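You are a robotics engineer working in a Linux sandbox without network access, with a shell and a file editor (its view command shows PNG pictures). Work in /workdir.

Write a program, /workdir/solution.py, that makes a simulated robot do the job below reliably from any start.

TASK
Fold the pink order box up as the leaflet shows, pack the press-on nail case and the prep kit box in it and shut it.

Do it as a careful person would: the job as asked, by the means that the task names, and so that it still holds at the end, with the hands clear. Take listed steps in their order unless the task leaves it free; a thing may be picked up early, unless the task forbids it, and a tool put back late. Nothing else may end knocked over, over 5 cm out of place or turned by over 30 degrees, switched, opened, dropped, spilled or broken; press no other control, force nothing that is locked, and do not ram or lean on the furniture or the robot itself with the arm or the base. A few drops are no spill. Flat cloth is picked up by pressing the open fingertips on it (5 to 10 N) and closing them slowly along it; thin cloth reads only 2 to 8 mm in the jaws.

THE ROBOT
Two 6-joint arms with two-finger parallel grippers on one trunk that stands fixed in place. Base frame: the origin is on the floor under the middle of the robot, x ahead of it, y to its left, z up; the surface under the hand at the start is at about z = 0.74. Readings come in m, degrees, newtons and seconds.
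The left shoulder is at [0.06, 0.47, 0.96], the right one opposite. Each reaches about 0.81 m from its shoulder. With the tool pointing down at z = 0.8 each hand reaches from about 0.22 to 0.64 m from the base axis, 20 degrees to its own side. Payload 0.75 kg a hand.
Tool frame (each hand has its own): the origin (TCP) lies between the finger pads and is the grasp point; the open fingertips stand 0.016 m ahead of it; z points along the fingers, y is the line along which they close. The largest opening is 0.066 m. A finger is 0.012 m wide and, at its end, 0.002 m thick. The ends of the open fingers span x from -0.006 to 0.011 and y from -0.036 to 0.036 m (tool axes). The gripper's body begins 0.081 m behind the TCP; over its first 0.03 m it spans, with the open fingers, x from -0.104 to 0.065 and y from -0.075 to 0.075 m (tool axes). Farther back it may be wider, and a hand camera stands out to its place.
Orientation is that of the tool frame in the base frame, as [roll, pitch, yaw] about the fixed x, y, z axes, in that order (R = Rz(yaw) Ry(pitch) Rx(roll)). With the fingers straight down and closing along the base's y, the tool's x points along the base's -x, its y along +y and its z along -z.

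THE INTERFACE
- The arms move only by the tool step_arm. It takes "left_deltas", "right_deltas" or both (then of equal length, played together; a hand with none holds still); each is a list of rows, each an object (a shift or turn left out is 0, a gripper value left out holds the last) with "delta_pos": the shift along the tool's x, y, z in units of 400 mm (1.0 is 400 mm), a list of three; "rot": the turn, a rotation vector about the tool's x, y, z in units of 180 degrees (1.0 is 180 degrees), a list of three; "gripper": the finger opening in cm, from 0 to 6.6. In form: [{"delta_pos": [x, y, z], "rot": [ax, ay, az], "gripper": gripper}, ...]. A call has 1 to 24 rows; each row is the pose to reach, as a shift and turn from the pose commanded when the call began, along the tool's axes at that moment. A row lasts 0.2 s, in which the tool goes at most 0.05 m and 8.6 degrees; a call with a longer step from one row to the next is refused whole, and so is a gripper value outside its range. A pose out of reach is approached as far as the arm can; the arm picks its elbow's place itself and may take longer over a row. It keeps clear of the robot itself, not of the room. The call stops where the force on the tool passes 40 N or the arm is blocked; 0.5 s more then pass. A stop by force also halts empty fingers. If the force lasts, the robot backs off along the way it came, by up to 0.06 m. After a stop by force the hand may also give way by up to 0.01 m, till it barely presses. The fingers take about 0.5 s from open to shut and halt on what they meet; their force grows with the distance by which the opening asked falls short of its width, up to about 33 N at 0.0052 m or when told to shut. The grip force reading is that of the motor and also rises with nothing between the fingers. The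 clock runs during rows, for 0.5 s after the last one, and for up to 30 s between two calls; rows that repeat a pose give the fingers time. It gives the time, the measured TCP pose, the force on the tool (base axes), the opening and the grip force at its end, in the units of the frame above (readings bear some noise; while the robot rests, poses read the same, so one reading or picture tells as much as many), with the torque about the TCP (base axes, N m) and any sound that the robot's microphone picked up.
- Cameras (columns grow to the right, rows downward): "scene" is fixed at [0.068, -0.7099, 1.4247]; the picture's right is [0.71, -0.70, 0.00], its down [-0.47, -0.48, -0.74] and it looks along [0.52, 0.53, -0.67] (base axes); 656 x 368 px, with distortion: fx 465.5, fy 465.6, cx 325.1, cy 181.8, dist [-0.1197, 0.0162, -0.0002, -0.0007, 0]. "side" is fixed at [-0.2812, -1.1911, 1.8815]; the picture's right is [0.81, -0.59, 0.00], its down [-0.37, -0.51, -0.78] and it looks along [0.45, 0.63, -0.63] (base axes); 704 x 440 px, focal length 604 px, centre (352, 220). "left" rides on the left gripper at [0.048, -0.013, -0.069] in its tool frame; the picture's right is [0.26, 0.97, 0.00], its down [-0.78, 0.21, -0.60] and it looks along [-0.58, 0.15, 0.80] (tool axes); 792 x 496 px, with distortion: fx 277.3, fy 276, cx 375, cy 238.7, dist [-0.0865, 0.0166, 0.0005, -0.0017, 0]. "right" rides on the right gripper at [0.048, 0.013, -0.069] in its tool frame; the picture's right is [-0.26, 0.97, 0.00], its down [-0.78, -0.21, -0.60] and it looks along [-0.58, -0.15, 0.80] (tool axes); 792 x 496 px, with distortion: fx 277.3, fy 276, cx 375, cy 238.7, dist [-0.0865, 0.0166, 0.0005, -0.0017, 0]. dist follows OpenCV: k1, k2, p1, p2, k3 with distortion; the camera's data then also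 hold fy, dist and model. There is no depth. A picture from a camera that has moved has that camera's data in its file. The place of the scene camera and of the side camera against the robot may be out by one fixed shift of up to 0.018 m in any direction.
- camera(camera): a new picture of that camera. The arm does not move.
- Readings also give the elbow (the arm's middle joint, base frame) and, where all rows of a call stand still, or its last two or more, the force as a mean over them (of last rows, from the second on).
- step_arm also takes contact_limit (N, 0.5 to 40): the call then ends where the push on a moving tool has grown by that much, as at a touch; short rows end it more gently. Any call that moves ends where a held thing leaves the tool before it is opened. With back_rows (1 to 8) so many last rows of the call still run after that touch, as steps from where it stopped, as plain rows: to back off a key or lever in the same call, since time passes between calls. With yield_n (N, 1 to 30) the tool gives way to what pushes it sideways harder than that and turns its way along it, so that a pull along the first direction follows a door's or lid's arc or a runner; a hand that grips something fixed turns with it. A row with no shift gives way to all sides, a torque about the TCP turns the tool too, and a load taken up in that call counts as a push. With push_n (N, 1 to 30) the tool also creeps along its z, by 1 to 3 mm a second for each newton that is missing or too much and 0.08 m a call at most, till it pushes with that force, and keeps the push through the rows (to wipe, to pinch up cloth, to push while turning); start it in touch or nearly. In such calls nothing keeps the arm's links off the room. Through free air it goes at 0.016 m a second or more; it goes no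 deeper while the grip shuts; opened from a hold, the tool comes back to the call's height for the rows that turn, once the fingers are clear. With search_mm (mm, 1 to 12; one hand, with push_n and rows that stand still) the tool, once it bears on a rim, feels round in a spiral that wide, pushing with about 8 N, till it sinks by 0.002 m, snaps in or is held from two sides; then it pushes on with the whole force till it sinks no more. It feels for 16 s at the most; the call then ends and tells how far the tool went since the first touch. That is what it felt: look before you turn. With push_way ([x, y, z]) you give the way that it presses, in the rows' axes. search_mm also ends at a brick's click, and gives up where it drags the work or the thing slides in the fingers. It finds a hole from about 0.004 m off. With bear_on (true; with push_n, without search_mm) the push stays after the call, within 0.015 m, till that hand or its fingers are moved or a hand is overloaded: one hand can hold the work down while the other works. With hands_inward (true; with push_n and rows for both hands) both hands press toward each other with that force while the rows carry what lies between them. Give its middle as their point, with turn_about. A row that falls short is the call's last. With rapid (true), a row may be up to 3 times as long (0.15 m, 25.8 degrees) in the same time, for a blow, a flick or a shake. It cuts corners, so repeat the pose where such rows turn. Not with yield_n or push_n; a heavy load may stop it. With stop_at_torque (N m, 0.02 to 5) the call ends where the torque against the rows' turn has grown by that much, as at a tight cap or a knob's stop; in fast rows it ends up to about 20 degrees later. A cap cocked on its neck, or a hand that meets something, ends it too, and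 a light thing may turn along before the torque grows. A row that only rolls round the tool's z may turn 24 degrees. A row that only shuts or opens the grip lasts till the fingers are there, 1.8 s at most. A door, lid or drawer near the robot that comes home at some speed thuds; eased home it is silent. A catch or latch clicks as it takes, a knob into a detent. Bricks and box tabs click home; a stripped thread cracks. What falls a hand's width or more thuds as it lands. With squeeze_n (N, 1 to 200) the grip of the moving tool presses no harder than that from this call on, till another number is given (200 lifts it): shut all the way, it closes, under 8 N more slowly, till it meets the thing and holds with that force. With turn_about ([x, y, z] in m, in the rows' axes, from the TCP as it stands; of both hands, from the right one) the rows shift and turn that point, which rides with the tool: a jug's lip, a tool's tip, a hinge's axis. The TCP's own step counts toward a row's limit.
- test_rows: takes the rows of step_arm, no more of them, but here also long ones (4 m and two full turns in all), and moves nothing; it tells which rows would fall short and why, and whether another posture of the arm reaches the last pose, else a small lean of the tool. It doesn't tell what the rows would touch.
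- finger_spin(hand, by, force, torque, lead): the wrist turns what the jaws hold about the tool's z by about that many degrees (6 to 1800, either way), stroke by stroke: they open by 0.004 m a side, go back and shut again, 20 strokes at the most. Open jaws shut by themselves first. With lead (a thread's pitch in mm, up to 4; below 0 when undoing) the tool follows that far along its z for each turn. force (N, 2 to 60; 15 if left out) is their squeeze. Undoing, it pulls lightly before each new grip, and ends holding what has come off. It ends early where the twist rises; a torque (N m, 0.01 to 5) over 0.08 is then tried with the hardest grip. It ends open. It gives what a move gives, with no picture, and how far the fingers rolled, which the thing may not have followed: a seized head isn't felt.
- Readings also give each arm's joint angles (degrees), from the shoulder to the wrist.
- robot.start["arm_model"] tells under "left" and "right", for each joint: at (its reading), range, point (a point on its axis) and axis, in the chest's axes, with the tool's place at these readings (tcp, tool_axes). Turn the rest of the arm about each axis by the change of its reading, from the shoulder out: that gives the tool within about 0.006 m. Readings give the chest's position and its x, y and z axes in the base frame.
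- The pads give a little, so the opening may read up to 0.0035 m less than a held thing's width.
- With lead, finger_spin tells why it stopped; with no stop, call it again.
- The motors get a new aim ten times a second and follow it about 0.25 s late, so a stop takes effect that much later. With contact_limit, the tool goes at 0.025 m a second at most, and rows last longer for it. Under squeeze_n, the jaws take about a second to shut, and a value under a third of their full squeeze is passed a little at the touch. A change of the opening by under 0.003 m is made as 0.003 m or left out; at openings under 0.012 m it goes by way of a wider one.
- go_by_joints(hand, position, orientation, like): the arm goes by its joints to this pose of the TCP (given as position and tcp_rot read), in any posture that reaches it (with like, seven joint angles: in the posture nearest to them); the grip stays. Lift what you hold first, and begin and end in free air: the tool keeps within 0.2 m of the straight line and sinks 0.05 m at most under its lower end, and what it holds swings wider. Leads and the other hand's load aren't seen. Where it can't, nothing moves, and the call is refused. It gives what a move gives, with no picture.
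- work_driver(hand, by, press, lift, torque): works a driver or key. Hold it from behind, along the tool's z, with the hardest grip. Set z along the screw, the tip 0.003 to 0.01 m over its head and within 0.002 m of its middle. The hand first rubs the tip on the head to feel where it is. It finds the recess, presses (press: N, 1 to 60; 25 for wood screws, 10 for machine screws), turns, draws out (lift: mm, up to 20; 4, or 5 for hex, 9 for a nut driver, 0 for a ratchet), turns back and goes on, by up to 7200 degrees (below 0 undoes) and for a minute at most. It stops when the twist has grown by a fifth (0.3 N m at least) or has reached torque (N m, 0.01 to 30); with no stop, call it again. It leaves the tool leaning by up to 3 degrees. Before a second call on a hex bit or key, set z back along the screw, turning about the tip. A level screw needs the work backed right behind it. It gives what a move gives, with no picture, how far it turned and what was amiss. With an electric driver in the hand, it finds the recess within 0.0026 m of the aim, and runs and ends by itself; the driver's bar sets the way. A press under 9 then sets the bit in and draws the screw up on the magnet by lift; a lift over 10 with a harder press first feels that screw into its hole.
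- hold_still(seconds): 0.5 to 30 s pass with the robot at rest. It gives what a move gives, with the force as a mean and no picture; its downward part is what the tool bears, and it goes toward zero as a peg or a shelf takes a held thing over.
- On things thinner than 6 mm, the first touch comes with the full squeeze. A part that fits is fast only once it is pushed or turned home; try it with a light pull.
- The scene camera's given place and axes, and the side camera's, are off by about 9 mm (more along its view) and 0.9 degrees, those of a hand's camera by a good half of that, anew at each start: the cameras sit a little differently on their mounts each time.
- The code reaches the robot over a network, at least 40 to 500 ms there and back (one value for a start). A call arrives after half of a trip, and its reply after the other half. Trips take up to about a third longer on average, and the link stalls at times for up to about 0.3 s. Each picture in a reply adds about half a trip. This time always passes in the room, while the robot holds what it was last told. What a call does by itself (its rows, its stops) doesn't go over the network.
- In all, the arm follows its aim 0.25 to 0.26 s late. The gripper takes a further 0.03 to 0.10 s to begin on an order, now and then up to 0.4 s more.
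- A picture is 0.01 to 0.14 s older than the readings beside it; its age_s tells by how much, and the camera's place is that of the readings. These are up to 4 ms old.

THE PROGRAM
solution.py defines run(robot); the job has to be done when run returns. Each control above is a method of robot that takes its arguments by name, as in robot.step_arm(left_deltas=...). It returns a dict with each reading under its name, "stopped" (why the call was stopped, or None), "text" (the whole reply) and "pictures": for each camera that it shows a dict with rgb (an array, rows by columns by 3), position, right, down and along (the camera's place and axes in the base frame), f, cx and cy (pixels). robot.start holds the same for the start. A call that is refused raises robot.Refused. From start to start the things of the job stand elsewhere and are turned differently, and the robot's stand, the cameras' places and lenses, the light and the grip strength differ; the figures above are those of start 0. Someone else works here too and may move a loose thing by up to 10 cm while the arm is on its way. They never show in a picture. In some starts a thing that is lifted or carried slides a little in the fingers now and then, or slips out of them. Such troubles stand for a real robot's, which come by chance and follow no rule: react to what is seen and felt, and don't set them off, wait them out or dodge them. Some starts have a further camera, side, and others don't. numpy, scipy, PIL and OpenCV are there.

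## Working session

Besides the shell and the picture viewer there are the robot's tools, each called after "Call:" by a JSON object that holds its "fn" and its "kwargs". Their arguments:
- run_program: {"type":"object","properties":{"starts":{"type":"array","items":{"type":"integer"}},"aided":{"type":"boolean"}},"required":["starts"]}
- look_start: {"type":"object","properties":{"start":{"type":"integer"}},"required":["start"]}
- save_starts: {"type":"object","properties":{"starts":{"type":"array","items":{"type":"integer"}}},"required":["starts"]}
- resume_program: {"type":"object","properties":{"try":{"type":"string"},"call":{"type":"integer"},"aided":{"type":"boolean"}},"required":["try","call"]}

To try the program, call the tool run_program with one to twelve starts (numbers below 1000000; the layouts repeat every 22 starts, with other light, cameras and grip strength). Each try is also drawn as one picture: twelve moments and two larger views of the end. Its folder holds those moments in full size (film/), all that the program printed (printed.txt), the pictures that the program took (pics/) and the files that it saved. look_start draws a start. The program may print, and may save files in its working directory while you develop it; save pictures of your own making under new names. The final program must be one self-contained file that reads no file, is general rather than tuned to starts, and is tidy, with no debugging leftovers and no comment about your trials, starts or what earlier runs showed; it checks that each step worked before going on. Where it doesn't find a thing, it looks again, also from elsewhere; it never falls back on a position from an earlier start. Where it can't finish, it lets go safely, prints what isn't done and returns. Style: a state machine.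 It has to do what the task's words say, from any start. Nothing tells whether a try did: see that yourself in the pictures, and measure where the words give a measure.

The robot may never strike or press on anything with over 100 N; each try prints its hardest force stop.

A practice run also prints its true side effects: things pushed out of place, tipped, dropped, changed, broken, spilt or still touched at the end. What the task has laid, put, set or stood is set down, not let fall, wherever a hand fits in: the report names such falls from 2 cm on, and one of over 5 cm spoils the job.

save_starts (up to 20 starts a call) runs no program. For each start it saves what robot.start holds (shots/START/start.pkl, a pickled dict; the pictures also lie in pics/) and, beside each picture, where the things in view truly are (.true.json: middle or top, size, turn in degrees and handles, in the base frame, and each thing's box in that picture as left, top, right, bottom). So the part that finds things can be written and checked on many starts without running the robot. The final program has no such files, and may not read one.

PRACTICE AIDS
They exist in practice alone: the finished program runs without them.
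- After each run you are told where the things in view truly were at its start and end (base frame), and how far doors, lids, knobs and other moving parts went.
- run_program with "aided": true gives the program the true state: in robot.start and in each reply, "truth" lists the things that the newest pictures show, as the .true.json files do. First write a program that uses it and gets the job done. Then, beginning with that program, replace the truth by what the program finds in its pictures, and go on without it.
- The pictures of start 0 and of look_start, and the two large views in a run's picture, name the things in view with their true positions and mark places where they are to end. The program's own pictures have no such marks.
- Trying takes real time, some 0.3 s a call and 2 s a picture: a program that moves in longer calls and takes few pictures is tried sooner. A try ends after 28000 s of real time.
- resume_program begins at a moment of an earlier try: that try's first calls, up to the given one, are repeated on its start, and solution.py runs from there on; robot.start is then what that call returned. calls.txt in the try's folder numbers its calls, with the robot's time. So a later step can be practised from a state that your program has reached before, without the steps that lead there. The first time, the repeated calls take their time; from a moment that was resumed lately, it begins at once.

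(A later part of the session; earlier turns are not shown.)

Call:
{"fn": "run_program", "kwargs": {"starts": [312,313,314,315,316,317,318,319,320,321,4021,7777], "aided": true}}

```text
start 312: the program ran to its end; ended at 1188 s after 402 calls; force stops 0; side effects: none; picture: runs/069_start312/film.png
truly, at the start (base frame, m): pink order box middle [0.35, -0.142, 0.741], turned -89.0 degrees; press-on nail case middle [0.287, 0.14, 0.754], turned -87.0 degrees; pink order box inside top [0.352, -0.142, 0.743], turned -89.0 degrees; prep kit box middle [0.361, 0.14, 0.754], turned -95.0 degrees; order board middle [0.325, 0.14, 0.743], turned -90.0 degrees; pink order box left side middle [0.349, -0.027, 0.741], turned to -0.0 degrees (shut 90.0, open 0.0); pink order box left front ear middle [0.257, -0.028, 0.741], turned to -0.0 degrees (shut 90.0, open 0.0); pink order box left back ear middle [0.442, -0.026, 0.741], turned to 0.0 degrees (shut 90.0, open 0.0); pink order box right side middle [0.352, -0.257, 0.741], turned to -0.0 degrees (shut 90.0, open 0.0); pink order box right front ear middle [0.259, -0.258, 0.741], turned to -0.0 degrees (shut 90.0, open 0.0); pink order box right back ear middle [0.444, -0.256, 0.741], turned to 0.0 degrees (shut 90.0, open 0.0); pink order box front wall middle [0.255, -0.143, 0.741], turned to -0.0 degrees (shut 90.0, open 0.0); pink order box back wall middle [0.446, -0.141, 0.741], turned to -0.0 degrees (shut 90.0, open 0.0); pink order box wall top middle [0.223, -0.143, 0.741], turned to -0.0 degrees (shut 90.0, open 0.0); pink order box left lid wing middle [0.538, -0.037, 0.741], turned to 0.0 degrees (shut 90.0, open 0.0); pink order box inner wall middle [0.192, -0.144, 0.741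], turned to -0.0 degrees (shut 90.0, open 0.0)
truly, at the end (base frame, m): pink order box middle [0.304, -0.112, 0.741], turned 179.0 degrees; press-on nail case middle [0.308, -0.096, 0.751], turned -180.0 degrees; pink order box inside top [0.304, -0.114, 0.743], turned 179.0 degrees; prep kit box middle [0.306, -0.149, 0.751], turned 180.0 degrees; pink order box wall top middle [0.305, -0.048, 0.799], turned to 87.3 degrees (shut 90.0, open 0.0); pink order box back wall middle [0.304, -0.18, 0.77], turned to 87.7 degrees (shut 90.0, open 0.0); pink order box front wall middle [0.305, -0.045, 0.77], turned to 89.5 degrees (shut 90.0, open 0.0); pink order box lid flap middle [0.305, -0.057, 0.776], turned to 88.2 degrees (shut 90.0, open 0.0); pink order box inner wall middle [0.305, -0.052, 0.771], turned to 92.0 degrees (shut 90.0, open 0.0); pink order box left back ear middle [0.361, -0.176, 0.77], turned to 89.5 degrees (shut 90.0, open 0.0); pink order box right front ear middle [0.248, -0.048, 0.77], turned to 89.6 degrees (shut 90.0, open 0.0); pink order box right back ear middle [0.247, -0.175, 0.77], turned to 89.5 degrees (shut 90.0, open 0.0); pink order box left front ear middle [0.362, -0.049, 0.77], turned to 89.6 degrees (shut 90.0, open 0.0); pink order box lid middle [0.304, -0.119, 0.799], turned to 91.6 degrees (shut 90.0, open 0.0); order board middle [0.325, 0.151, 0.743], turned -90.0 degrees; pink order box left lid wing middle [0.385, -0.117, 0.778], turned to 94.4 degrees (shut 90.0, open 0.0)
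truly, parts that move: pink order box left side turns from 90 (shut) to 0 (open) degrees: -0 at the start, -0 to 151 on the way, 89.7 at the end; pink order box left front ear turns from 90 (shut) to 0 (open) degrees: -0 at the start, -45.4 to 143.8 on the way, 89.6 at the end; pink order box left back ear turns from 90 (shut) to 0 (open) degrees: 0 at the start, -45.4 to 145 on the way, 89.5 at the end; pink order box right side turns from 90 (shut) to 0 (open) degrees: -0 at the start, -0 to 151.6 on the way, 90 at the end; pink order box right front ear turns from 90 (shut) to 0 (open) degrees: -0 at the start, -47.4 to 150.2 on the way, 89.6 at the end; pink order box right back ear turns from 90 (shut) to 0 (open) degrees: 0 at the start, -47.3 to 148.7 on the way, 89.5 at the end; pink order box front wall turns from 90 (shut) to 0 (open) degrees: -0 at the start, -0.5 to 90.4 on the way, 89.5 at the end; pink order box back wall turns from 90 (shut) to 0 (open) degrees: -0 at the start, -1.4 to 90.5 on the way, 87.7 at the end
Setback while trying to fold the sides up: the card's edge slipped off the fingertip
The box is folded, packed and shut.

start 313: the program ran to its end; ended at 1145 s after 415 calls; force stops 0; side effects: none; picture: runs/069_start313/film.png
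truly, at the start (base frame, m): pink order box middle [0.335, -0.162, 0.741], turned -85.0 degrees; press-on nail case middle [0.287, 0.14, 0.754], turned -87.0 degrees; pink order box inside top [0.337, -0.161, 0.743], turned -85.0 degrees; prep kit box middle [0.361, 0.14, 0.754], turned -95.0 degrees; order board middle [0.325, 0.14, 0.743], turned -90.0 degrees; pink order box back wall middle [0.43, -0.153, 0.741], turned to -0.0 degrees (shut 90.0, open 0.0); pink order box right side middle [0.346, -0.276, 0.741], turned to -0.0 degrees (shut 90.0, open 0.0); pink order box right back ear middle [0.438, -0.268, 0.741], turned to 0.0 degrees (shut 90.0, open 0.0); pink order box left side middle [0.325, -0.047, 0.741], turned to -0.0 degrees (shut 90.0, open 0.0); pink order box left back ear middle [0.417, -0.039, 0.741], turned to 0.0 degrees (shut 90.0, open 0.0); pink order box front wall middle [0.24, -0.17, 0.741], turned to -0.0 degrees (shut 90.0, open 0.0); pink order box lid middle [0.52, -0.145, 0.741], turned to -0.0 degrees (shut 90.0, open 0.0); pink order box right lid wing middle [0.532, -0.247, 0.741], turned to 0.0 degrees (shut 90.0, open 0.0); pink order box right front ear middle [0.253, -0.284, 0.741], turned to -0.0 degrees (shut 90.0, open 0.0); pink order box left front ear middle [0.233, -0.055, 0.741], turned to -0.0 degrees (shut 90.0, open 0.0); pink order box wall top middle [0.209, -0.173, 0.741], turned to -0.0 degrees (shut 90.0, open 0.0)
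truly, at the end (base frame, m): pink order box middle [0.302, -0.104, 0.741], turned -179.0 degrees; press-on nail case middle [0.306, -0.087, 0.751], turned -179.0 degrees; pink order box inside top [0.302, -0.105, 0.743], turned -179.0 degrees; prep kit box middle [0.308, -0.139, 0.751], turned -180.0 degrees; pink order box wall top middle [0.301, -0.04, 0.799], turned to 87.3 degrees (shut 90.0, open 0.0); pink order box front wall middle [0.301, -0.037, 0.77], turned to 89.5 degrees (shut 90.0, open 0.0); pink order box lid flap middle [0.301, -0.048, 0.776], turned to 88.1 degrees (shut 90.0, open 0.0); pink order box inner wall middle [0.301, -0.044, 0.771], turned to 92.0 degrees (shut 90.0, open 0.0); pink order box back wall middle [0.303, -0.171, 0.77], turned to 87.8 degrees (shut 90.0, open 0.0); pink order box left front ear middle [0.358, -0.039, 0.77], turned to 89.6 degrees (shut 90.0, open 0.0); pink order box right front ear middle [0.244, -0.041, 0.77], turned to 89.6 degrees (shut 90.0, open 0.0); pink order box right back ear middle [0.246, -0.168, 0.77], turned to 89.5 degrees (shut 90.0, open 0.0); pink order box left back ear middle [0.36, -0.166, 0.77], turned to 89.5 degrees (shut 90.0, open 0.0); order board middle [0.326, 0.148, 0.743], turned -90.0 degrees; pink order box lid middle [0.302, -0.111, 0.799], turned to 91.7 degrees (shut 90.0, open 0.0); pink order box left lid wing middle [0.383, -0.106, 0.778], turned to 94.5 degrees (shut 90.0, open 0.0)
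truly, parts that move: pink order box back wall turns from 90 (shut) to 0 (open) degrees: -0 at the start, -1.5 to 90.5 on the way, 87.8 at the end; pink order box right side turns from 90 (shut) to 0 (open) degrees: -0 at the start, -0 to 151.9 on the way, 90 at the end; pink order box right back ear turns from 90 (shut) to 0 (open) degrees: 0 at the start, -48.7 to 149.3 on the way, 89.5 at the end; pink order box left side turns from 90 (shut) to 0 (open) degrees: -0 at the start, -0 to 152.9 on the way, 90 at the end; pink order box left back ear turns from 90 (shut) to 0 (open) degrees: 0 at the start, -52 to 146.7 on the way, 89.5 at the end; pink order box front wall turns from 90 (shut) to 0 (open) degrees: -0 at the start, -0.5 to 90.4 on the way, 89.5 at the end; pink order box lid turns from 90 (shut) to 0 (open) degrees: -0 at the start, -0.2 to 91.7 on the way, 91.7 at the end; pink order box right lid wing turns from 90 (shut) to 0 (open) degrees: 0 at the start, 0 to 159.8 on the way, 95 at the end
Setback while trying to pack the nail case and the prep kit box: stopped in row 6 (left hand): the held thing left the tool; the commanded pose is now the measu
The box is folded, packed and shut.

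start 314: the program ran to its end; ended at 1184 s after 400 calls; force stops 0; side effects: none; picture: runs/069_start314/film.png
truly, at the start (base frame, m): pink order box middle [0.369, -0.259, 0.741], turned -84.0 degrees; press-on nail case middle [0.287, 0.04, 0.754], turned -87.0 degrees; pink order box inside top [0.371, -0.259, 0.743], turned -84.0 degrees; prep kit box middle [0.361, 0.04, 0.754], turned -95.0 degrees; pink order box front wall middle [0.275, -0.269, 0.741], turned to -0.0 degrees (shut 90.0, open 0.0); pink order box back wall middle [0.464, -0.249, 0.741], turned to -0.0 degrees (shut 90.0, open 0.0); pink order box right side middle [0.382, -0.374, 0.741], turned to -0.0 degrees (shut 90.0, open 0.0); pink order box wall top middle [0.243, -0.273, 0.741], turned to -0.0 degrees (shut 90.0, open 0.0); pink order box left side middle [0.357, -0.145, 0.741], turned to -0.0 degrees (shut 90.0, open 0.0); pink order box right front ear middle [0.29, -0.383, 0.741], turned to -0.0 degrees (shut 90.0, open 0.0); order board middle [0.325, 0.04, 0.743], turned -90.0 degrees; pink order box left front ear middle [0.265, -0.155, 0.741], turned to -0.0 degrees (shut 90.0, open 0.0); pink order box right back ear middle [0.474, -0.364, 0.741], turned to 0.0 degrees (shut 90.0, open 0.0); pink order box inner wall middle [0.212, -0.276, 0.741], turned to -0.0 degrees (shut 90.0, open 0.0); pink order box left back ear middle [0.449, -0.135, 0.741], turned to 0.0 degrees (shut 90.0, open 0.0); pink order box lid middle [0.554, -0.239, 0.741], turned to -0.0 degrees (shut 90.0, open 0.0)
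truly, at the end (base frame, m): pink order box middle [0.309, -0.112, 0.741], turned -179.0 degrees; press-on nail case middle [0.313, -0.098, 0.751], turned -179.0 degrees; pink order box inside top [0.309, -0.114, 0.743], turned -179.0 degrees; prep kit box middle [0.314, -0.151, 0.751], turned -178.0 degrees; pink order box wall top middle [0.308, -0.049, 0.799], turned to 88.7 degrees (shut 90.0, open 0.0); pink order box front wall middle [0.308, -0.045, 0.77], turned to 89.5 degrees (shut 90.0, open 0.0); pink order box back wall middle [0.31, -0.18, 0.77], turned to 87.8 degrees (shut 90.0, open 0.0); order board middle [0.331, 0.067, 0.743], turned -91.0 degrees; pink order box lid flap middle [0.309, -0.057, 0.776], turned to 88.1 degrees (shut 90.0, open 0.0); pink order box inner wall middle [0.309, -0.052, 0.771], turned to 90.6 degrees (shut 90.0, open 0.0); pink order box left front ear middle [0.366, -0.048, 0.77], turned to 89.6 degrees (shut 90.0, open 0.0); pink order box right back ear middle [0.253, -0.176, 0.77], turned to 89.5 degrees (shut 90.0, open 0.0); pink order box left back ear middle [0.367, -0.175, 0.77], turned to 89.5 degrees (shut 90.0, open 0.0); pink order box right front ear middle [0.251, -0.049, 0.77], turned to 89.6 degrees (shut 90.0, open 0.0); pink order box lid middle [0.309, -0.119, 0.799], turned to 91.7 degrees (shut 90.0, open 0.0); pink order box left lid wing middle [0.389, -0.115, 0.778], turned to 95.4 degrees (shut 90.0, open 0.0)
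truly, parts that move: pink order box front wall turns from 90 (shut) to 0 (open) degrees: -0 at the start, -1.2 to 90.4 on the way, 89.5 at the end; pink order box back wall turns from 90 (shut) to 0 (open) degrees: -0 at the start, -1.5 to 90.5 on the way, 87.8 at the end; pink order box right side turns from 90 (shut) to 0 (open) degrees: -0 at the start, -0 to 151.9 on the way, 90 at the end; pink order box wall top turns from 90 (shut) to 0 (open) degrees: -0 at the start, -0.1 to 97.8 on the way, 88.7 at the end; pink order box left side turns from 90 (shut) to 0 (open) degrees: -0 at the start, -0 to 151.2 on the way, 90 at the end; pink order box right front ear turns from 90 (shut) to 0 (open) degrees: -0 at the start, -48.7 to 149.4 on the way, 89.6 at the end; pink order box left front ear turns from 90 (shut) to 0 (open) degrees: -0 at the start, -45.9 to 145.8 on the way, 89.6 at the end; pink order box right back ear turns from 90 (shut) to 0 (open) degrees: 0 at the start, -48.7 to 148.9 on the way, 89.5 at the end
The box is folded, packed and shut.

start 315: the program ran to its end; ended at 1298 s after 423 calls; force stops 0; side effects: none; picture: runs/069_start315/film.png
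truly, at the start (base frame, m): pink order box middle [0.401, -0.261, 0.741], turned -86.0 degrees; press-on nail case middle [0.337, 0.04, 0.754], turned -87.0 degrees; pink order box inside top [0.403, -0.261, 0.743], turned -86.0 degrees; prep kit box middle [0.411, 0.04, 0.754], turned -95.0 degrees; order board middle [0.375, 0.04, 0.743], turned -90.0 degrees; pink order box left side middle [0.394, -0.146, 0.741], turned to -0.0 degrees (shut 90.0, open 0.0); pink order box left front ear middle [0.302, -0.152, 0.741], turned to -0.0 degrees (shut 90.0, open 0.0); pink order box right front ear middle [0.316, -0.382, 0.741], turned to -0.0 degrees (shut 90.0, open 0.0); pink order box right side middle [0.409, -0.376, 0.741], turned to -0.0 degrees (shut 90.0, open 0.0); pink order box front wall middle [0.306, -0.267, 0.741], turned to -0.0 degrees (shut 90.0, open 0.0); pink order box left back ear middle [0.487, -0.14, 0.741], turned to 0.0 degrees (shut 90.0, open 0.0); pink order box wall top middle [0.275, -0.269, 0.741], turned to -0.0 degrees (shut 90.0, open 0.0); pink order box inner wall middle [0.243, -0.271, 0.741], turned to -0.0 degrees (shut 90.0, open 0.0); pink order box right back ear middle [0.501, -0.37, 0.741], turned to 0.0 degrees (shut 90.0, open 0.0); pink order box back wall middle [0.497, -0.255, 0.741], turned to -0.0 degrees (shut 90.0, open 0.0); pink order box left lid wing middle [0.583, -0.146, 0.741], turned to 0.0 degrees (shut 90.0, open 0.0)
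truly, at the end (base frame, m): pink order box middle [0.305, -0.113, 0.741], turned 180.0 degrees; press-on nail case middle [0.309, -0.096, 0.751], turned -179.0 degrees; pink order box inside top [0.305, -0.115, 0.743], turned 180.0 degrees; prep kit box middle [0.311, -0.149, 0.751], turned -180.0 degrees; pink order box wall top middle [0.305, -0.049, 0.799], turned to 87.5 degrees (shut 90.0, open 0.0); pink order box back wall middle [0.305, -0.181, 0.77], turned to 87.8 degrees (shut 90.0, open 0.0); pink order box front wall middle [0.305, -0.046, 0.77], turned to 89.5 degrees (shut 90.0, open 0.0); pink order box lid flap middle [0.305, -0.058, 0.775], turned to 87.8 degrees (shut 90.0, open 0.0); pink order box inner wall middle [0.305, -0.053, 0.771], turned to 92.0 degrees (shut 90.0, open 0.0); pink order box left back ear middle [0.362, -0.176, 0.77], turned to 89.5 degrees (shut 90.0, open 0.0); pink order box right front ear middle [0.248, -0.049, 0.77], turned to 89.6 degrees (shut 90.0, open 0.0); pink order box left front ear middle [0.363, -0.049, 0.77], turned to 89.6 degrees (shut 90.0, open 0.0); pink order box right back ear middle [0.248, -0.176, 0.77], turned to 89.5 degrees (shut 90.0, open 0.0); order board middle [0.379, 0.058, 0.743], turned -90.0 degrees; pink order box lid middle [0.305, -0.12, 0.799], turned to 91.8 degrees (shut 90.0, open 0.0); pink order box left lid wing middle [0.386, -0.117, 0.778], turned to 92.8 degrees (shut 90.0, open 0.0)
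truly, parts that move: pink order box left side turns from 90 (shut) to 0 (open) degrees: -0 at the start, -0 to 153.1 on the way, 89.9 at the end; pink order box left front ear turns from 90 (shut) to 0 (open) degrees: -0 at the start, -52.8 to 146.2 on the way, 89.6 at the end; pink order box right front ear turns from 90 (shut) to 0 (open) degrees: -0 at the start, -42.9 to 150.8 on the way, 89.6 at the end; pink order box right side turns from 90 (shut) to 0 (open) degrees: -0 at the start, -0 to 150.4 on the way, 90 at the end; pink order box front wall turns from 90 (shut) to 0 (open) degrees: -0 at the start, -1.6 to 90.4 on the way, 89.5 at the end; pink order box left back ear turns from 90 (shut) to 0 (open) degrees: 0 at the start, -52.8 to 145.5 on the way, 89.5 at the end; pink order box wall top turns from 90 (shut) to 0 (open) degrees: -0 at the start, -0.1 to 98.3 on the way, 87.5 at the end; pink order box inner wall turns from 90 (shut) to 0 (open) degrees: -0 at the start, -0 to 109.3 on the way, 92 at the end
The box is folded, packed and shut.

start 316: the program ran to its end; ended at 1186 s after 413 calls; force stops 0; side effects: none; picture: runs/069_start316/film.png
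truly, at the start (base frame, m): pink order box middle [0.37, -0.149, 0.741], turned -89.0 degrees; press-on nail case middle [0.287, 0.14, 0.754], turned -87.0 degrees; pink order box inside top [0.372, -0.149, 0.743], turned -89.0 degrees; prep kit box middle [0.361, 0.14, 0.754], turned -95.0 degrees; order board middle [0.325, 0.14, 0.743], turned -90.0 degrees; pink order box right side middle [0.373, -0.265, 0.741], turned to -0.0 degrees (shut 90.0, open 0.0); pink order box right front ear middle [0.28, -0.267, 0.741], turned to -0.0 degrees (shut 90.0, open 0.0); pink order box left side middle [0.367, -0.034, 0.741], turned to -0.0 degrees (shut 90.0, open 0.0); pink order box front wall middle [0.275, -0.152, 0.741], turned to -0.0 degrees (shut 90.0, open 0.0); pink order box left front ear middle [0.275, -0.037, 0.741], turned to -0.0 degrees (shut 90.0, open 0.0); pink order box right back ear middle [0.465, -0.262, 0.741], turned to 0.0 degrees (shut 90.0, open 0.0); pink order box wall top middle [0.243, -0.152, 0.741], turned to -0.0 degrees (shut 90.0, open 0.0); pink order box back wall middle [0.465, -0.147, 0.741], turned to -0.0 degrees (shut 90.0, open 0.0); pink order box left back ear middle [0.46, -0.032, 0.741], turned to 0.0 degrees (shut 90.0, open 0.0); pink order box inner wall middle [0.212, -0.153, 0.741], turned to -0.0 degrees (shut 90.0, open 0.0); pink order box right lid wing middle [0.561, -0.248, 0.741], turned to 0.0 degrees (shut 90.0, open 0.0)
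truly, at the end (base frame, m): pink order box middle [0.306, -0.111, 0.741], turned -180.0 degrees; press-on nail case middle [0.309, -0.093, 0.751], turned -180.0 degrees; pink order box inside top [0.306, -0.113, 0.743], turned -180.0 degrees; prep kit box middle [0.313, -0.147, 0.751], turned 179.0 degrees; pink order box wall top middle [0.306, -0.048, 0.799], turned to 89.6 degrees (shut 90.0, open 0.0); pink order box front wall middle [0.306, -0.045, 0.77], turned to 89.5 degrees (shut 90.0, open 0.0); pink order box lid flap middle [0.306, -0.056, 0.776], turned to 87.0 degrees (shut 90.0, open 0.0); pink order box back wall middle [0.306, -0.179, 0.77], turned to 87.8 degrees (shut 90.0, open 0.0); pink order box inner wall middle [0.306, -0.051, 0.77], turned to 90.8 degrees (shut 90.0, open 0.0); pink order box left front ear middle [0.363, -0.048, 0.77], turned to 89.6 degrees (shut 90.0, open 0.0); pink order box right front ear middle [0.249, -0.048, 0.77], turned to 89.6 degrees (shut 90.0, open 0.0); pink order box left back ear middle [0.363, -0.175, 0.77], turned to 89.5 degrees (shut 90.0, open 0.0); pink order box right back ear middle [0.249, -0.175, 0.77], turned to 89.5 degrees (shut 90.0, open 0.0); pink order box lid middle [0.306, -0.119, 0.799], turned to 91.6 degrees (shut 90.0, open 0.0); order board middle [0.326, 0.153, 0.743], turned -90.0 degrees; pink order box left lid wing middle [0.387, -0.115, 0.778], turned to 92.9 degrees (shut 90.0, open 0.0)
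truly, parts that move: pink order box right side turns from 90 (shut) to 0 (open) degrees: -0 at the start, -0 to 151.9 on the way, 90 at the end; pink order box right front ear turns from 90 (shut) to 0 (open) degrees: -0 at the start, -48.8 to 149.8 on the way, 89.6 at the end; pink order box left side turns from 90 (shut) to 0 (open) degrees: -0 at the start, -0 to 152 on the way, 89.8 at the end; pink order box front wall turns from 90 (shut) to 0 (open) degrees: -0 at the start, -0.1 to 90.4 on the way, 89.5 at the end; pink order box left front ear turns from 90 (shut) to 0 (open) degrees: -0 at the start, -49.1 to 145.4 on the way, 89.6 at the end; pink order box right back ear turns from 90 (shut) to 0 (open) degrees: 0 at the start, -48.7 to 149.3 on the way, 89.5 at the end; pink order box wall top turns from 90 (shut) to 0 (open) degrees: -0 at the start, -0.1 to 98 on the way, 89.6 at the end; pink order box back wall turns from 90 (shut) to 0 (open) degrees: -0 at the start, -2.2 to 90.5 on the way, 87.8 at the end
Setback while trying to fold the sides up: the card's edge slipped off the fingertip
The box is folded, packed and shut.

start 317: the program ran to its end; ended at 1168 s after 421 calls; force stops 0; side effects: none; picture: runs/069_start317/film.png
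truly, at the start (base frame, m): pink order box middle [0.357, -0.25, 0.741], turned -95.0 degrees; press-on nail case middle [0.287, 0.04, 0.754], turned -87.0 degrees; pink order box inside top [0.359, -0.25, 0.743], turned -95.0 degrees; prep kit box middle [0.361, 0.04, 0.754], turned -95.0 degrees; order board middle [0.325, 0.04, 0.743], turned -90.0 degrees; pink order box left front ear middle [0.275, -0.127, 0.741], turned to -0.0 degrees (shut 90.0, open 0.0); pink order box left side middle [0.367, -0.135, 0.741], turned to -0.0 degrees (shut 90.0, open 0.0); pink order box left back ear middle [0.459, -0.144, 0.741], turned to 0.0 degrees (shut 90.0, open 0.0); pink order box right back ear middle [0.439, -0.373, 0.741], turned to 0.0 degrees (shut 90.0, open 0.0); pink order box right side middle [0.347, -0.365, 0.741], turned to -0.0 degrees (shut 90.0, open 0.0); pink order box front wall middle [0.262, -0.241, 0.741], turned to -0.0 degrees (shut 90.0, open 0.0); pink order box wall top middle [0.23, -0.239, 0.741], turned to -0.0 degrees (shut 90.0, open 0.0); pink order box inner wall middle [0.199, -0.236, 0.741], turned to -0.0 degrees (shut 90.0, open 0.0); pink order box right lid wing middle [0.535, -0.369, 0.741], turned to 0.0 degrees (shut 90.0, open 0.0); pink order box back wall middle [0.452, -0.258, 0.741], turned to -0.0 degrees (shut 90.0, open 0.0); pink order box right front ear middle [0.254, -0.356, 0.741], turned to -0.0 degrees (shut 90.0, open 0.0)
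truly, at the end (base frame, m): pink order box middle [0.314, -0.113, 0.741], turned 180.0 degrees; press-on nail case middle [0.317, -0.096, 0.751], turned -180.0 degrees; pink order box inside top [0.314, -0.114, 0.743], turned 180.0 degrees; prep kit box middle [0.321, -0.15, 0.751], turned -179.0 degrees; pink order box wall top middle [0.314, -0.049, 0.799], turned to 88.9 degrees (shut 90.0, open 0.0); pink order box front wall middle [0.314, -0.046, 0.77], turned to 89.5 degrees (shut 90.0, open 0.0); order board middle [0.326, 0.068, 0.743], turned -90.0 degrees; pink order box back wall middle [0.314, -0.18, 0.77], turned to 87.8 degrees (shut 90.0, open 0.0); pink order box lid flap middle [0.314, -0.057, 0.775], turned to 87.7 degrees (shut 90.0, open 0.0); pink order box inner wall middle [0.314, -0.053, 0.771], turned to 90.3 degrees (shut 90.0, open 0.0); pink order box right front ear middle [0.257, -0.049, 0.77], turned to 89.6 degrees (shut 90.0, open 0.0); pink order box left front ear middle [0.371, -0.049, 0.77], turned to 89.6 degrees (shut 90.0, open 0.0); pink order box left back ear middle [0.371, -0.176, 0.77], turned to 89.5 degrees (shut 90.0, open 0.0); pink order box right back ear middle [0.257, -0.176, 0.77], turned to 89.5 degrees (shut 90.0, open 0.0); pink order box lid middle [0.314, -0.12, 0.799], turned to 92.1 degrees (shut 90.0, open 0.0); pink order box left lid wing middle [0.395, -0.117, 0.778], turned to 94.7 degrees (shut 90.0, open 0.0)
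truly, parts that move: pink order box left front ear turns from 90 (shut) to 0 (open) degrees: -0 at the start, -43.7 to 144.9 on the way, 89.6 at the end; pink order box left side turns from 90 (shut) to 0 (open) degrees: -0 at the start, -0 to 150.6 on the way, 90 at the end; pink order box left back ear turns from 90 (shut) to 0 (open) degrees: 0 at the start, -43.7 to 146.9 on the way, 89.5 at the end; pink order box right back ear turns from 90 (shut) to 0 (open) degrees: 0 at the start, -47.8 to 149 on the way, 89.5 at the end; pink order box right side turns from 90 (shut) to 0 (open) degrees: -0 at the start, -0 to 151.7 on the way, 89.9 at the end; pink order box front wall turns from 90 (shut) to 0 (open) degrees: -0 at the start, -0.6 to 90.4 on the way, 89.5 at the end; pink order box wall top turns from 90 (shut) to 0 (open) degrees: -0 at the start, -0.1 to 98.2 on the way, 88.9 at the end; pink order box inner wall turns from 90 (shut) to 0 (open) degrees: -0 at the start, -0 to 109.4 on the way, 90.3 at the end
The box is folded, packed and shut.

start 318: the program ran to its end; ended at 1091 s after 389 calls; force stops 0; side effects: none; picture: runs/069_start318/film.png
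truly, at the start (base frame, m): pink order box middle [0.344, -0.152, 0.741], turned -89.0 degrees; press-on nail case middle [0.287, 0.14, 0.754], turned -87.0 degrees; pink order box inside top [0.346, -0.152, 0.743], turned -89.0 degrees; prep kit box middle [0.361, 0.14, 0.754], turned -95.0 degrees; order board middle [0.325, 0.14, 0.743], turned -90.0 degrees; pink order box right side middle [0.346, -0.267, 0.741], turned to -0.0 degrees (shut 90.0, open 0.0); pink order box left side middle [0.342, -0.037, 0.741], turned to -0.0 degrees (shut 90.0, open 0.0); pink order box back wall middle [0.439, -0.151, 0.741], turned to -0.0 degrees (shut 90.0, open 0.0); pink order box right back ear middle [0.438, -0.266, 0.741], turned to 0.0 degrees (shut 90.0, open 0.0); pink order box left front ear middle [0.25, -0.039, 0.741], turned to -0.0 degrees (shut 90.0, open 0.0); pink order box front wall middle [0.249, -0.154, 0.741], turned to -0.0 degrees (shut 90.0, open 0.0); pink order box left back ear middle [0.435, -0.036, 0.741], turned to 0.0 degrees (shut 90.0, open 0.0); pink order box right front ear middle [0.253, -0.269, 0.741], turned to -0.0 degrees (shut 90.0, open 0.0); pink order box wall top middle [0.217, -0.154, 0.741], turned to -0.0 degrees (shut 90.0, open 0.0); pink order box lid middle [0.529, -0.149, 0.741], turned to -0.0 degrees (shut 90.0, open 0.0); pink order box right lid wing middle [0.534, -0.252, 0.741], turned to 0.0 degrees (shut 90.0, open 0.0)
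truly, at the end (base frame, m): pink order box middle [0.301, -0.117, 0.741], turned 179.0 degrees; press-on nail case middle [0.304, -0.102, 0.751], turned 179.0 degrees; pink order box inside top [0.301, -0.119, 0.743], turned 179.0 degrees; prep kit box middle [0.305, -0.154, 0.751], turned 179.0 degrees; pink order box wall top middle [0.302, -0.054, 0.799], turned to 88.3 degrees (shut 90.0, open 0.0); pink order box front wall middle [0.302, -0.05, 0.77], turned to 89.5 degrees (shut 90.0, open 0.0); pink order box back wall middle [0.3, -0.185, 0.77], turned to 87.8 degrees (shut 90.0, open 0.0); pink order box lid flap middle [0.302, -0.062, 0.776], turned to 88.0 degrees (shut 90.0, open 0.0); pink order box inner wall middle [0.302, -0.057, 0.771], turned to 91.0 degrees (shut 90.0, open 0.0); pink order box right front ear middle [0.245, -0.053, 0.77], turned to 89.6 degrees (shut 90.0, open 0.0); pink order box left back ear middle [0.357, -0.181, 0.77], turned to 89.5 degrees (shut 90.0, open 0.0); pink order box left front ear middle [0.359, -0.055, 0.77], turned to 89.6 degrees (shut 90.0, open 0.0); pink order box right back ear middle [0.243, -0.18, 0.77], turned to 89.5 degrees (shut 90.0, open 0.0); pink order box lid middle [0.301, -0.124, 0.799], turned to 91.7 degrees (shut 90.0, open 0.0); order board middle [0.326, 0.155, 0.743], turned -90.0 degrees; pink order box left lid wing middle [0.381, -0.122, 0.778], turned to 94.0 degrees (shut 90.0, open 0.0)
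truly, parts that move: pink order box right side turns from 90 (shut) to 0 (open) degrees: -0 at the start, -0 to 149.9 on the way, 90 at the end; pink order box left side turns from 90 (shut) to 0 (open) degrees: -0 at the start, -0 to 152.9 on the way, 89.6 at the end; pink order box back wall turns from 90 (shut) to 0 (open) degrees: -0 at the start, -1.5 to 90.5 on the way, 87.8 at the end; pink order box right back ear turns from 90 (shut) to 0 (open) degrees: 0 at the start, -40.9 to 149.7 on the way, 89.5 at the end; pink order box left front ear turns from 90 (shut) to 0 (open) degrees: -0 at the start, -52.2 to 144.5 on the way, 89.6 at the end; pink order box front wall turns from 90 (shut) to 0 (open) degrees: -0 at the start, -1.2 to 90.4 on the way, 89.5 at the end; pink order box left back ear turns from 90 (shut) to 0 (open) degrees: 0 at the start, -52.2 to 144.8 on the way, 89.5 at the end; pink order box right front ear turns from 90 (shut) to 0 (open) degrees: -0 at the start, -40.9 to 149.6 on the way, 89.6 at the end
The box is folded, packed and shut.

start 319: the program ran to its end; ended at 1091 s after 396 calls; force stops 0; side effects: none; picture: runs/069_start319/film.png
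truly, at the start (base frame, m): pink order box middle [0.381, -0.145, 0.741], turned -92.0 degrees; press-on nail case middle [0.287, 0.14, 0.754], turned -87.0 degrees; pink order box inside top [0.383, -0.145, 0.743], turned -92.0 degrees; prep kit box middle [0.361, 0.14, 0.754], turned -95.0 degrees; pink order box right side middle [0.377, -0.261, 0.741], turned to -0.0 degrees (shut 90.0, open 0.0); pink order box back wall middle [0.476, -0.149, 0.741], turned to -0.0 degrees (shut 90.0, open 0.0); pink order box front wall middle [0.286, -0.142, 0.741], turned to -0.0 degrees (shut 90.0, open 0.0); pink order box right back ear middle [0.469, -0.264, 0.741], turned to 0.0 degrees (shut 90.0, open 0.0); pink order box right front ear middle [0.284, -0.257, 0.741], turned to -0.0 degrees (shut 90.0, open 0.0); pink order box wall top middle [0.254, -0.141, 0.741], turned to -0.0 degrees (shut 90.0, open 0.0); pink order box left side middle [0.385, -0.03, 0.741], turned to -0.0 degrees (shut 90.0, open 0.0); pink order box inner wall middle [0.222, -0.14, 0.741], turned to -0.0 degrees (shut 90.0, open 0.0); pink order box left back ear middle [0.478, -0.034, 0.741], turned to 0.0 degrees (shut 90.0, open 0.0); order board middle [0.325, 0.14, 0.743], turned -90.0 degrees; pink order box left front ear middle [0.293, -0.027, 0.741], turned to -0.0 degrees (shut 90.0, open 0.0); pink order box lid middle [0.566, -0.152, 0.741], turned to -0.0 degrees (shut 90.0, open 0.0)
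truly, at the end (base frame, m): pink order box middle [0.31, -0.11, 0.741], turned -180.0 degrees; press-on nail case middle [0.315, -0.096, 0.751], turned -180.0 degrees; pink order box inside top [0.31, -0.111, 0.743], turned -180.0 degrees; prep kit box middle [0.317, -0.145, 0.751], turned -180.0 degrees; pink order box wall top middle [0.31, -0.046, 0.799], turned to 88.5 degrees (shut 90.0, open 0.0); pink order box front wall middle [0.31, -0.043, 0.77], turned to 89.5 degrees (shut 90.0, open 0.0); pink order box back wall middle [0.31, -0.177, 0.77], turned to 87.7 degrees (shut 90.0, open 0.0); pink order box lid flap middle [0.31, -0.054, 0.776], turned to 88.1 degrees (shut 90.0, open 0.0); pink order box inner wall middle [0.31, -0.05, 0.771], turned to 90.9 degrees (shut 90.0, open 0.0); pink order box left front ear middle [0.367, -0.046, 0.77], turned to 89.6 degrees (shut 90.0, open 0.0); pink order box right front ear middle [0.253, -0.046, 0.77], turned to 89.6 degrees (shut 90.0, open 0.0); pink order box left back ear middle [0.367, -0.173, 0.77], turned to 89.5 degrees (shut 90.0, open 0.0); pink order box right back ear middle [0.253, -0.173, 0.77], turned to 89.5 degrees (shut 90.0, open 0.0); pink order box lid middle [0.31, -0.117, 0.799], turned to 91.6 degrees (shut 90.0, open 0.0); order board middle [0.326, 0.155, 0.743], turned -90.0 degrees; pink order box left lid wing middle [0.39, -0.113, 0.778], turned to 93.8 degrees (shut 90.0, open 0.0)
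truly, parts that move: pink order box right side turns from 90 (shut) to 0 (open) degrees: -0 at the start, -0 to 152.3 on the way, 90 at the end; pink order box back wall turns from 90 (shut) to 0 (open) degrees: -0 at the start, -1.4 to 90.5 on the way, 87.7 at the end; pink order box front wall turns from 90 (shut) to 0 (open) degrees: -0 at the start, -1.2 to 90.4 on the way, 89.5 at the end; pink order box right back ear turns from 90 (shut) to 0 (open) degrees: 0 at the start, -49.9 to 148.9 on the way, 89.5 at the end; pink order box right front ear turns from 90 (shut) to 0 (open) degrees: -0 at the start, -50 to 149.5 on the way, 89.6 at the end; pink order box wall top turns from 90 (shut) to 0 (open) degrees: -0 at the start, -0.1 to 98.3 on the way, 88.5 at the end; pink order box left side turns from 90 (shut) to 0 (open) degrees: -0 at the start, -0 to 152.6 on the way, 89.9 at the end; pink order box inner wall turns from 90 (shut) to 0 (open) degrees: -0 at the start, -0 to 109.3 on the way, 90.9 at the end
The box is folded, packed and shut.

start 320: the program ran to its end; ended at 1208 s after 435 calls; force stops 0; side effects: none; picture: runs/069_start320/film.png
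truly, at the start (base frame, m): pink order box middle [0.358, -0.155, 0.741], turned -87.0 degrees; press-on nail case middle [0.287, 0.14, 0.754], turned -87.0 degrees; pink order box inside top [0.36, -0.155, 0.743], turned -87.0 degrees; prep kit box middle [0.361, 0.14, 0.754], turned -95.0 degrees; order board middle [0.325, 0.14, 0.743], turned -90.0 degrees; pink order box left side middle [0.353, -0.04, 0.741], turned to -0.0 degrees (shut 90.0, open 0.0); pink order box right back ear middle [0.456, -0.266, 0.741], turned to 0.0 degrees (shut 90.0, open 0.0); pink order box left front ear middle [0.261, -0.044, 0.741], turned to -0.0 degrees (shut 90.0, open 0.0); pink order box right side middle [0.363, -0.27, 0.741], turned to -0.0 degrees (shut 90.0, open 0.0); pink order box left back ear middle [0.446, -0.036, 0.741], turned to 0.0 degrees (shut 90.0, open 0.0); pink order box back wall middle [0.453, -0.151, 0.741], turned to -0.0 degrees (shut 90.0, open 0.0); pink order box right lid wing middle [0.551, -0.249, 0.741], turned to 0.0 degrees (shut 90.0, open 0.0); pink order box right front ear middle [0.271, -0.274, 0.741], turned to -0.0 degrees (shut 90.0, open 0.0); pink order box lid middle [0.543, -0.147, 0.741], turned to -0.0 degrees (shut 90.0, open 0.0); pink order box front wall middle [0.263, -0.159, 0.741], turned to -0.0 degrees (shut 90.0, open 0.0); pink order box left lid wing middle [0.542, -0.044, 0.741], turned to 0.0 degrees (shut 90.0, open 0.0)
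truly, at the end (base frame, m): pink order box middle [0.31, -0.108, 0.741], turned 179.0 degrees; press-on nail case middle [0.317, -0.093, 0.751], turned 179.0 degrees; pink order box inside top [0.31, -0.11, 0.743], turned 179.0 degrees; prep kit box middle [0.314, -0.144, 0.751], turned -180.0 degrees; pink order box wall top middle [0.311, -0.044, 0.799], turned to 88.2 degrees (shut 90.0, open 0.0); pink order box front wall middle [0.311, -0.041, 0.77], turned to 89.6 degrees (shut 90.0, open 0.0); pink order box lid flap middle [0.311, -0.052, 0.776], turned to 87.0 degrees (shut 90.0, open 0.0); pink order box back wall middle [0.309, -0.176, 0.77], turned to 87.8 degrees (shut 90.0, open 0.0); pink order box inner wall middle [0.311, -0.048, 0.771], turned to 92.3 degrees (shut 90.0, open 0.0); pink order box right front ear middle [0.253, -0.044, 0.77], turned to 89.6 degrees (shut 90.0, open 0.0); pink order box left front ear middle [0.368, -0.045, 0.77], turned to 89.6 degrees (shut 90.0, open 0.0); pink order box left back ear middle [0.366, -0.172, 0.77], turned to 89.5 degrees (shut 90.0, open 0.0); pink order box right back ear middle [0.252, -0.17, 0.77], turned to 89.5 degrees (shut 90.0, open 0.0); pink order box lid middle [0.31, -0.115, 0.799], turned to 91.6 degrees (shut 90.0, open 0.0); order board middle [0.328, 0.148, 0.743], turned -90.0 degrees; pink order box left lid wing middle [0.391, -0.113, 0.778], turned to 92.5 degrees (shut 90.0, open 0.0)
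truly, parts that move: pink order box left side turns from 90 (shut) to 0 (open) degrees: -0 at the start, -0 to 151.8 on the way, 89.5 at the end; pink order box right back ear turns from 90 (shut) to 0 (open) degrees: 0 at the start, -54.7 to 149 on the way, 89.5 at the end; pink order box left front ear turns from 90 (shut) to 0 (open) degrees: -0 at the start, -48.2 to 145.8 on the way, 89.6 at the end; pink order box right side turns from 90 (shut) to 0 (open) degrees: -0 at the start, -0 to 153.7 on the way, 89.9 at the end; pink order box left back ear turns from 90 (shut) to 0 (open) degrees: 0 at the start, -48.2 to 144.7 on the way, 89.5 at the end; pink order box back wall turns from 90 (shut) to 0 (open) degrees: -0 at the start, -1.4 to 90.5 on the way, 87.8 at the end; pink order box right lid wing turns from 90 (shut) to 0 (open) degrees: 0 at the start, 0 to 157.3 on the way, 93.9 at the end; pink order box right front ear turns from 90 (shut) to 0 (open) degrees: -0 at the start, -54.8 to 148.8 on the way, 89.6 at the end
Setback while trying to fold the sides up: the card's edge slipped off the fingertip
Setback while trying to fold the sides up: the card's edge slipped off the fingertip
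Setback while trying to fold the sides up: the card's edge slipped off the fingertip
The box is folded, packed and shut.

start 321: the program ran to its end; ended at 1233 s after 402 calls; force stops 0; side effects: none; picture: runs/069_start321/film.png
truly, at the start (base frame, m): pink order box middle [0.344, -0.156, 0.741], turned -87.0 degrees; press-on nail case middle [0.287, 0.14, 0.754], turned -87.0 degrees; pink order box inside top [0.346, -0.156, 0.743], turned -87.0 degrees; prep kit box middle [0.361, 0.14, 0.754], turned -95.0 degrees; order board middle [0.325, 0.14, 0.743], turned -90.0 degrees; pink order box front wall middle [0.249, -0.16, 0.741], turned to -0.0 degrees (shut 90.0, open 0.0); pink order box wall top middle [0.217, -0.162, 0.741], turned to -0.0 degrees (shut 90.0, open 0.0); pink order box left front ear middle [0.247, -0.045, 0.741], turned to -0.0 degrees (shut 90.0, open 0.0); pink order box inner wall middle [0.186, -0.163, 0.741], turned to -0.0 degrees (shut 90.0, open 0.0); pink order box left side middle [0.339, -0.041, 0.741], turned to -0.0 degrees (shut 90.0, open 0.0); pink order box right front ear middle [0.257, -0.275, 0.741], turned to -0.0 degrees (shut 90.0, open 0.0); pink order box left back ear middle [0.432, -0.037, 0.741], turned to 0.0 degrees (shut 90.0, open 0.0); pink order box right side middle [0.349, -0.271, 0.741], turned to -0.0 degrees (shut 90.0, open 0.0); pink order box back wall middle [0.439, -0.152, 0.741], turned to -0.0 degrees (shut 90.0, open 0.0); pink order box right back ear middle [0.442, -0.267, 0.741], turned to 0.0 degrees (shut 90.0, open 0.0); pink order box left lid wing middle [0.528, -0.045, 0.741], turned to 0.0 degrees (shut 90.0, open 0.0)
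truly, at the end (base frame, m): pink order box middle [0.312, -0.11, 0.741], turned 180.0 degrees; press-on nail case middle [0.313, -0.094, 0.751], turned 179.0 degrees; pink order box inside top [0.312, -0.112, 0.743], turned 180.0 degrees; prep kit box middle [0.318, -0.146, 0.751], turned 180.0 degrees; pink order box wall top middle [0.312, -0.047, 0.799], turned to 88.9 degrees (shut 90.0, open 0.0); pink order box front wall middle [0.312, -0.044, 0.77], turned to 89.6 degrees (shut 90.0, open 0.0); pink order box lid flap middle [0.312, -0.055, 0.776], turned to 87.0 degrees (shut 90.0, open 0.0); pink order box inner wall middle [0.312, -0.05, 0.771], turned to 91.5 degrees (shut 90.0, open 0.0); pink order box back wall middle [0.311, -0.178, 0.77], turned to 87.8 degrees (shut 90.0, open 0.0); pink order box right front ear middle [0.255, -0.047, 0.77], turned to 89.6 degrees (shut 90.0, open 0.0); pink order box left front ear middle [0.369, -0.047, 0.77], turned to 89.6 degrees (shut 90.0, open 0.0); pink order box left back ear middle [0.368, -0.174, 0.77], turned to 89.5 degrees (shut 90.0, open 0.0); pink order box right back ear middle [0.254, -0.174, 0.77], turned to 89.5 degrees (shut 90.0, open 0.0); pink order box lid middle [0.311, -0.118, 0.799], turned to 91.6 degrees (shut 90.0, open 0.0); order board middle [0.325, 0.149, 0.743], turned -90.0 degrees; pink order box right lid wing middle [0.231, -0.114, 0.778], turned to 95.2 degrees (shut 90.0, open 0.0)
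truly, parts that move: pink order box front wall turns from 90 (shut) to 0 (open) degrees: -0 at the start, -0.7 to 90.4 on the way, 89.6 at the end; pink order box wall top turns from 90 (shut) to 0 (open) degrees: -0 at the start, -0.1 to 98.4 on the way, 88.9 at the end; pink order box left front ear turns from 90 (shut) to 0 (open) degrees: -0 at the start, -47.5 to 144.9 on the way, 89.6 at the end; pink order box inner wall turns from 90 (shut) to 0 (open) degrees: -0 at the start, -0 to 109.3 on the way, 91.5 at the end; pink order box left side turns from 90 (shut) to 0 (open) degrees: -0 at the start, -0 to 151.6 on the way, 89.7 at the end; pink order box right front ear turns from 90 (shut) to 0 (open) degrees: -0 at the start, -49.9 to 150.3 on the way, 89.6 at the end; pink order box left back ear turns from 90 (shut) to 0 (open) degrees: 0 at the start, -47.5 to 144.5 on the way, 89.5 at the end; pink order box right side turns from 90 (shut) to 0 (open) degrees: -0 at the start, -0 to 152.3 on the way, 90.5 at the end
Setback while trying to fold the sides up: the card's edge slipped off the fingertip
The box is folded, packed and shut.

start 4021: the program ran to its end; ended at 1255 s after 427 calls; force stops 0; side effects: none; picture: runs/069_start4021/film.png
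truly, at the start (base frame, m): pink order box middle [0.412, -0.2, 0.741], turned -95.0 degrees; press-on nail case middle [0.337, 0.09, 0.754], turned -87.0 degrees; pink order box inside top [0.414, -0.2, 0.743], turned -95.0 degrees; prep kit box middle [0.411, 0.09, 0.754], turned -95.0 degrees; pink order box right back ear middle [0.495, -0.322, 0.741], turned to 0.0 degrees (shut 90.0, open 0.0); pink order box right side middle [0.403, -0.315, 0.741], turned to -0.0 degrees (shut 90.0, open 0.0); pink order box back wall middle [0.507, -0.208, 0.741], turned to -0.0 degrees (shut 90.0, open 0.0); order board middle [0.375, 0.09, 0.743], turned -90.0 degrees; pink order box right lid wing middle [0.591, -0.318, 0.741], turned to 0.0 degrees (shut 90.0, open 0.0); pink order box right front ear middle [0.31, -0.307, 0.741], turned to -0.0 degrees (shut 90.0, open 0.0); pink order box lid middle [0.597, -0.215, 0.741], turned to -0.0 degrees (shut 90.0, open 0.0); pink order box front wall middle [0.317, -0.192, 0.741], turned to -0.0 degrees (shut 90.0, open 0.0); pink order box left front ear middle [0.329, -0.078, 0.741], turned to -0.0 degrees (shut 90.0, open 0.0); pink order box wall top middle [0.285, -0.19, 0.741], turned to -0.0 degrees (shut 90.0, open 0.0); pink order box left side middle [0.422, -0.085, 0.741], turned to -0.0 degrees (shut 90.0, open 0.0); pink order box left back ear middle [0.514, -0.093, 0.741], turned to 0.0 degrees (shut 90.0, open 0.0)
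truly, at the end (base frame, m): pink order box middle [0.305, -0.115, 0.741], turned 180.0 degrees; press-on nail case middle [0.308, -0.101, 0.751], turned 180.0 degrees; pink order box inside top [0.305, -0.117, 0.743], turned 180.0 degrees; prep kit box middle [0.311, -0.154, 0.751], turned -180.0 degrees; pink order box wall top middle [0.305, -0.052, 0.799], turned to 89.9 degrees (shut 90.0, open 0.0); pink order box front wall middle [0.305, -0.048, 0.77], turned to 89.6 degrees (shut 90.0, open 0.0); pink order box lid flap middle [0.305, -0.059, 0.775], turned to 86.8 degrees (shut 90.0, open 0.0); pink order box inner wall middle [0.305, -0.055, 0.77], turned to 90.5 degrees (shut 90.0, open 0.0); pink order box back wall middle [0.304, -0.183, 0.77], turned to 87.8 degrees (shut 90.0, open 0.0); pink order box left front ear middle [0.362, -0.052, 0.77], turned to 89.6 degrees (shut 90.0, open 0.0); pink order box left back ear middle [0.361, -0.179, 0.77], turned to 89.5 degrees (shut 90.0, open 0.0); pink order box right back ear middle [0.247, -0.178, 0.77], turned to 89.5 degrees (shut 90.0, open 0.0); pink order box lid middle [0.305, -0.122, 0.799], turned to 91.8 degrees (shut 90.0, open 0.0); order board middle [0.379, 0.1, 0.743], turned -90.0 degrees; pink order box left lid wing middle [0.385, -0.12, 0.778], turned to 93.4 degrees (shut 90.0, open 0.0); pink order box right lid wing middle [0.224, -0.119, 0.778], turned to 93.6 degrees (shut 90.0, open 0.0)
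truly, parts that move: pink order box right back ear turns from 90 (shut) to 0 (open) degrees: 0 at the start, -57.2 to 148.5 on the way, 89.5 at the end; pink order box right side turns from 90 (shut) to 0 (open) degrees: -0 at the start, -0 to 154.4 on the way, 89.9 at the end; pink order box back wall turns from 90 (shut) to 0 (open) degrees: -0 at the start, -1.3 to 90.5 on the way, 87.8 at the end; pink order box right lid wing turns from 90 (shut) to 0 (open) degrees: 0 at the start, 0 to 157.6 on the way, 93.6 at the end; pink order box right front ear turns from 90 (shut) to 0 (open) degrees: -0 at the start, -57.2 to 149.8 on the way, 89.6 at the end; pink order box lid turns from 90 (shut) to 0 (open) degrees: -0 at the start, -0.5 to 91.8 on the way, 91.8 at the end; pink order box front wall turns from 90 (shut) to 0 (open) degrees: -0 at the start, -0.8 to 90.5 on the way, 89.6 at the end; pink order box left front ear turns from 90 (shut) to 0 (open) degrees: -0 at the start, -48.8 to 144.6 on the way, 89.6 at the end
Setback while trying to fold the back wall up and crease the flap: the right hand holds 0.6 mm
The box is folded, packed and shut.

start 7777: the program ran to its end; ended at 1209 s after 435 calls; force stops 0; side effects: none; picture: runs/069_start7777/film.png
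truly, at the start (base frame, m): pink order box middle [0.381, -0.145, 0.741], turned -92.0 degrees; press-on nail case middle [0.287, 0.14, 0.754], turned -87.0 degrees; pink order box inside top [0.383, -0.145, 0.743], turned -92.0 degrees; prep kit box middle [0.361, 0.14, 0.754], turned -95.0 degrees; order board middle [0.325, 0.14, 0.743], turned -90.0 degrees; pink order box front wall middle [0.286, -0.142, 0.741], turned to -0.0 degrees (shut 90.0, open 0.0); pink order box left front ear middle [0.293, -0.027, 0.741], turned to -0.0 degrees (shut 90.0, open 0.0); pink order box wall top middle [0.254, -0.141, 0.741], turned to -0.0 degrees (shut 90.0, open 0.0); pink order box left side middle [0.385, -0.03, 0.741], turned to -0.0 degrees (shut 90.0, open 0.0); pink order box inner wall middle [0.222, -0.14, 0.741], turned to -0.0 degrees (shut 90.0, open 0.0); pink order box right front ear middle [0.284, -0.257, 0.741], turned to -0.0 degrees (shut 90.0, open 0.0); pink order box right side middle [0.377, -0.261, 0.741], turned to -0.0 degrees (shut 90.0, open 0.0); pink order box back wall middle [0.476, -0.149, 0.741], turned to -0.0 degrees (shut 90.0, open 0.0); pink order box left back ear middle [0.478, -0.034, 0.741], turned to 0.0 degrees (shut 90.0, open 0.0); pink order box right back ear middle [0.469, -0.264, 0.741], turned to 0.0 degrees (shut 90.0, open 0.0); pink order box lid middle [0.566, -0.152, 0.741], turned to -0.0 degrees (shut 90.0, open 0.0)
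truly, at the end (base frame, m): pink order box middle [0.312, -0.105, 0.741], turned 180.0 degrees; press-on nail case middle [0.316, -0.089, 0.751], turned 179.0 degrees; pink order box inside top [0.312, -0.107, 0.743], turned 180.0 degrees; prep kit box middle [0.315, -0.14, 0.751], turned -179.0 degrees; pink order box wall top middle [0.312, -0.041, 0.799], turned to 89.2 degrees (shut 90.0, open 0.0); pink order box front wall middle [0.312, -0.038, 0.77], turned to 89.6 degrees (shut 90.0, open 0.0); pink order box back wall middle [0.311, -0.173, 0.77], turned to 87.8 degrees (shut 90.0, open 0.0); pink order box lid flap middle [0.312, -0.049, 0.776], turned to 86.9 degrees (shut 90.0, open 0.0); pink order box inner wall middle [0.312, -0.045, 0.77], turned to 91.2 degrees (shut 90.0, open 0.0); pink order box left front ear middle [0.369, -0.042, 0.77], turned to 89.6 degrees (shut 90.0, open 0.0); pink order box right front ear middle [0.255, -0.041, 0.77], turned to 89.6 degrees (shut 90.0, open 0.0); pink order box left back ear middle [0.368, -0.169, 0.77], turned to 89.5 degrees (shut 90.0, open 0.0); pink order box right back ear middle [0.254, -0.168, 0.77], turned to 89.5 degrees (shut 90.0, open 0.0); order board middle [0.327, 0.146, 0.743], turned -90.0 degrees; pink order box lid middle [0.312, -0.112, 0.799], turned to 91.7 degrees (shut 90.0, open 0.0); pink order box left lid wing middle [0.392, -0.109, 0.778], turned to 94.1 degrees (shut 90.0, open 0.0)
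truly, parts that move: pink order box front wall turns from 90 (shut) to 0 (open) degrees: -0 at the start, -0.6 to 90.4 on the way, 89.6 at the end; pink order box left front ear turns from 90 (shut) to 0 (open) degrees: -0 at the start, -49.1 to 143.9 on the way, 89.6 at the end; pink order box wall top turns from 90 (shut) to 0 (open) degrees: -0 at the start, -0.1 to 98.2 on the way, 89.2 at the end; pink order box left side turns from 90 (shut) to 0 (open) degrees: -0 at the start, -0 to 152.1 on the way, 90 at the end; pink order box inner wall turns from 90 (shut) to 0 (open) degrees: -0 at the start, -0 to 109.2 on the way, 91.2 at the end; pink order box right front ear turns from 90 (shut) to 0 (open) degrees: -0 at the start, -37 to 149.9 on the way, 89.6 at the end; pink order box right side turns from 90 (shut) to 0 (open) degrees: -0 at the start, -0 to 148.9 on the way, 89.9 at the end; pink order box back wall turns from 90 (shut) to 0 (open) degrees: -0 at the start, -1.6 to 90.5 on the way, 87.8 at the end
Setback while trying to fold the sides up: the card's edge slipped off the fingertip
Setback while trying to pack the nail case and the prep kit box: stopped in row 6 (left hand): the held thing left the tool; the commanded pose is now the measu
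The box is folded, packed and shut.
```

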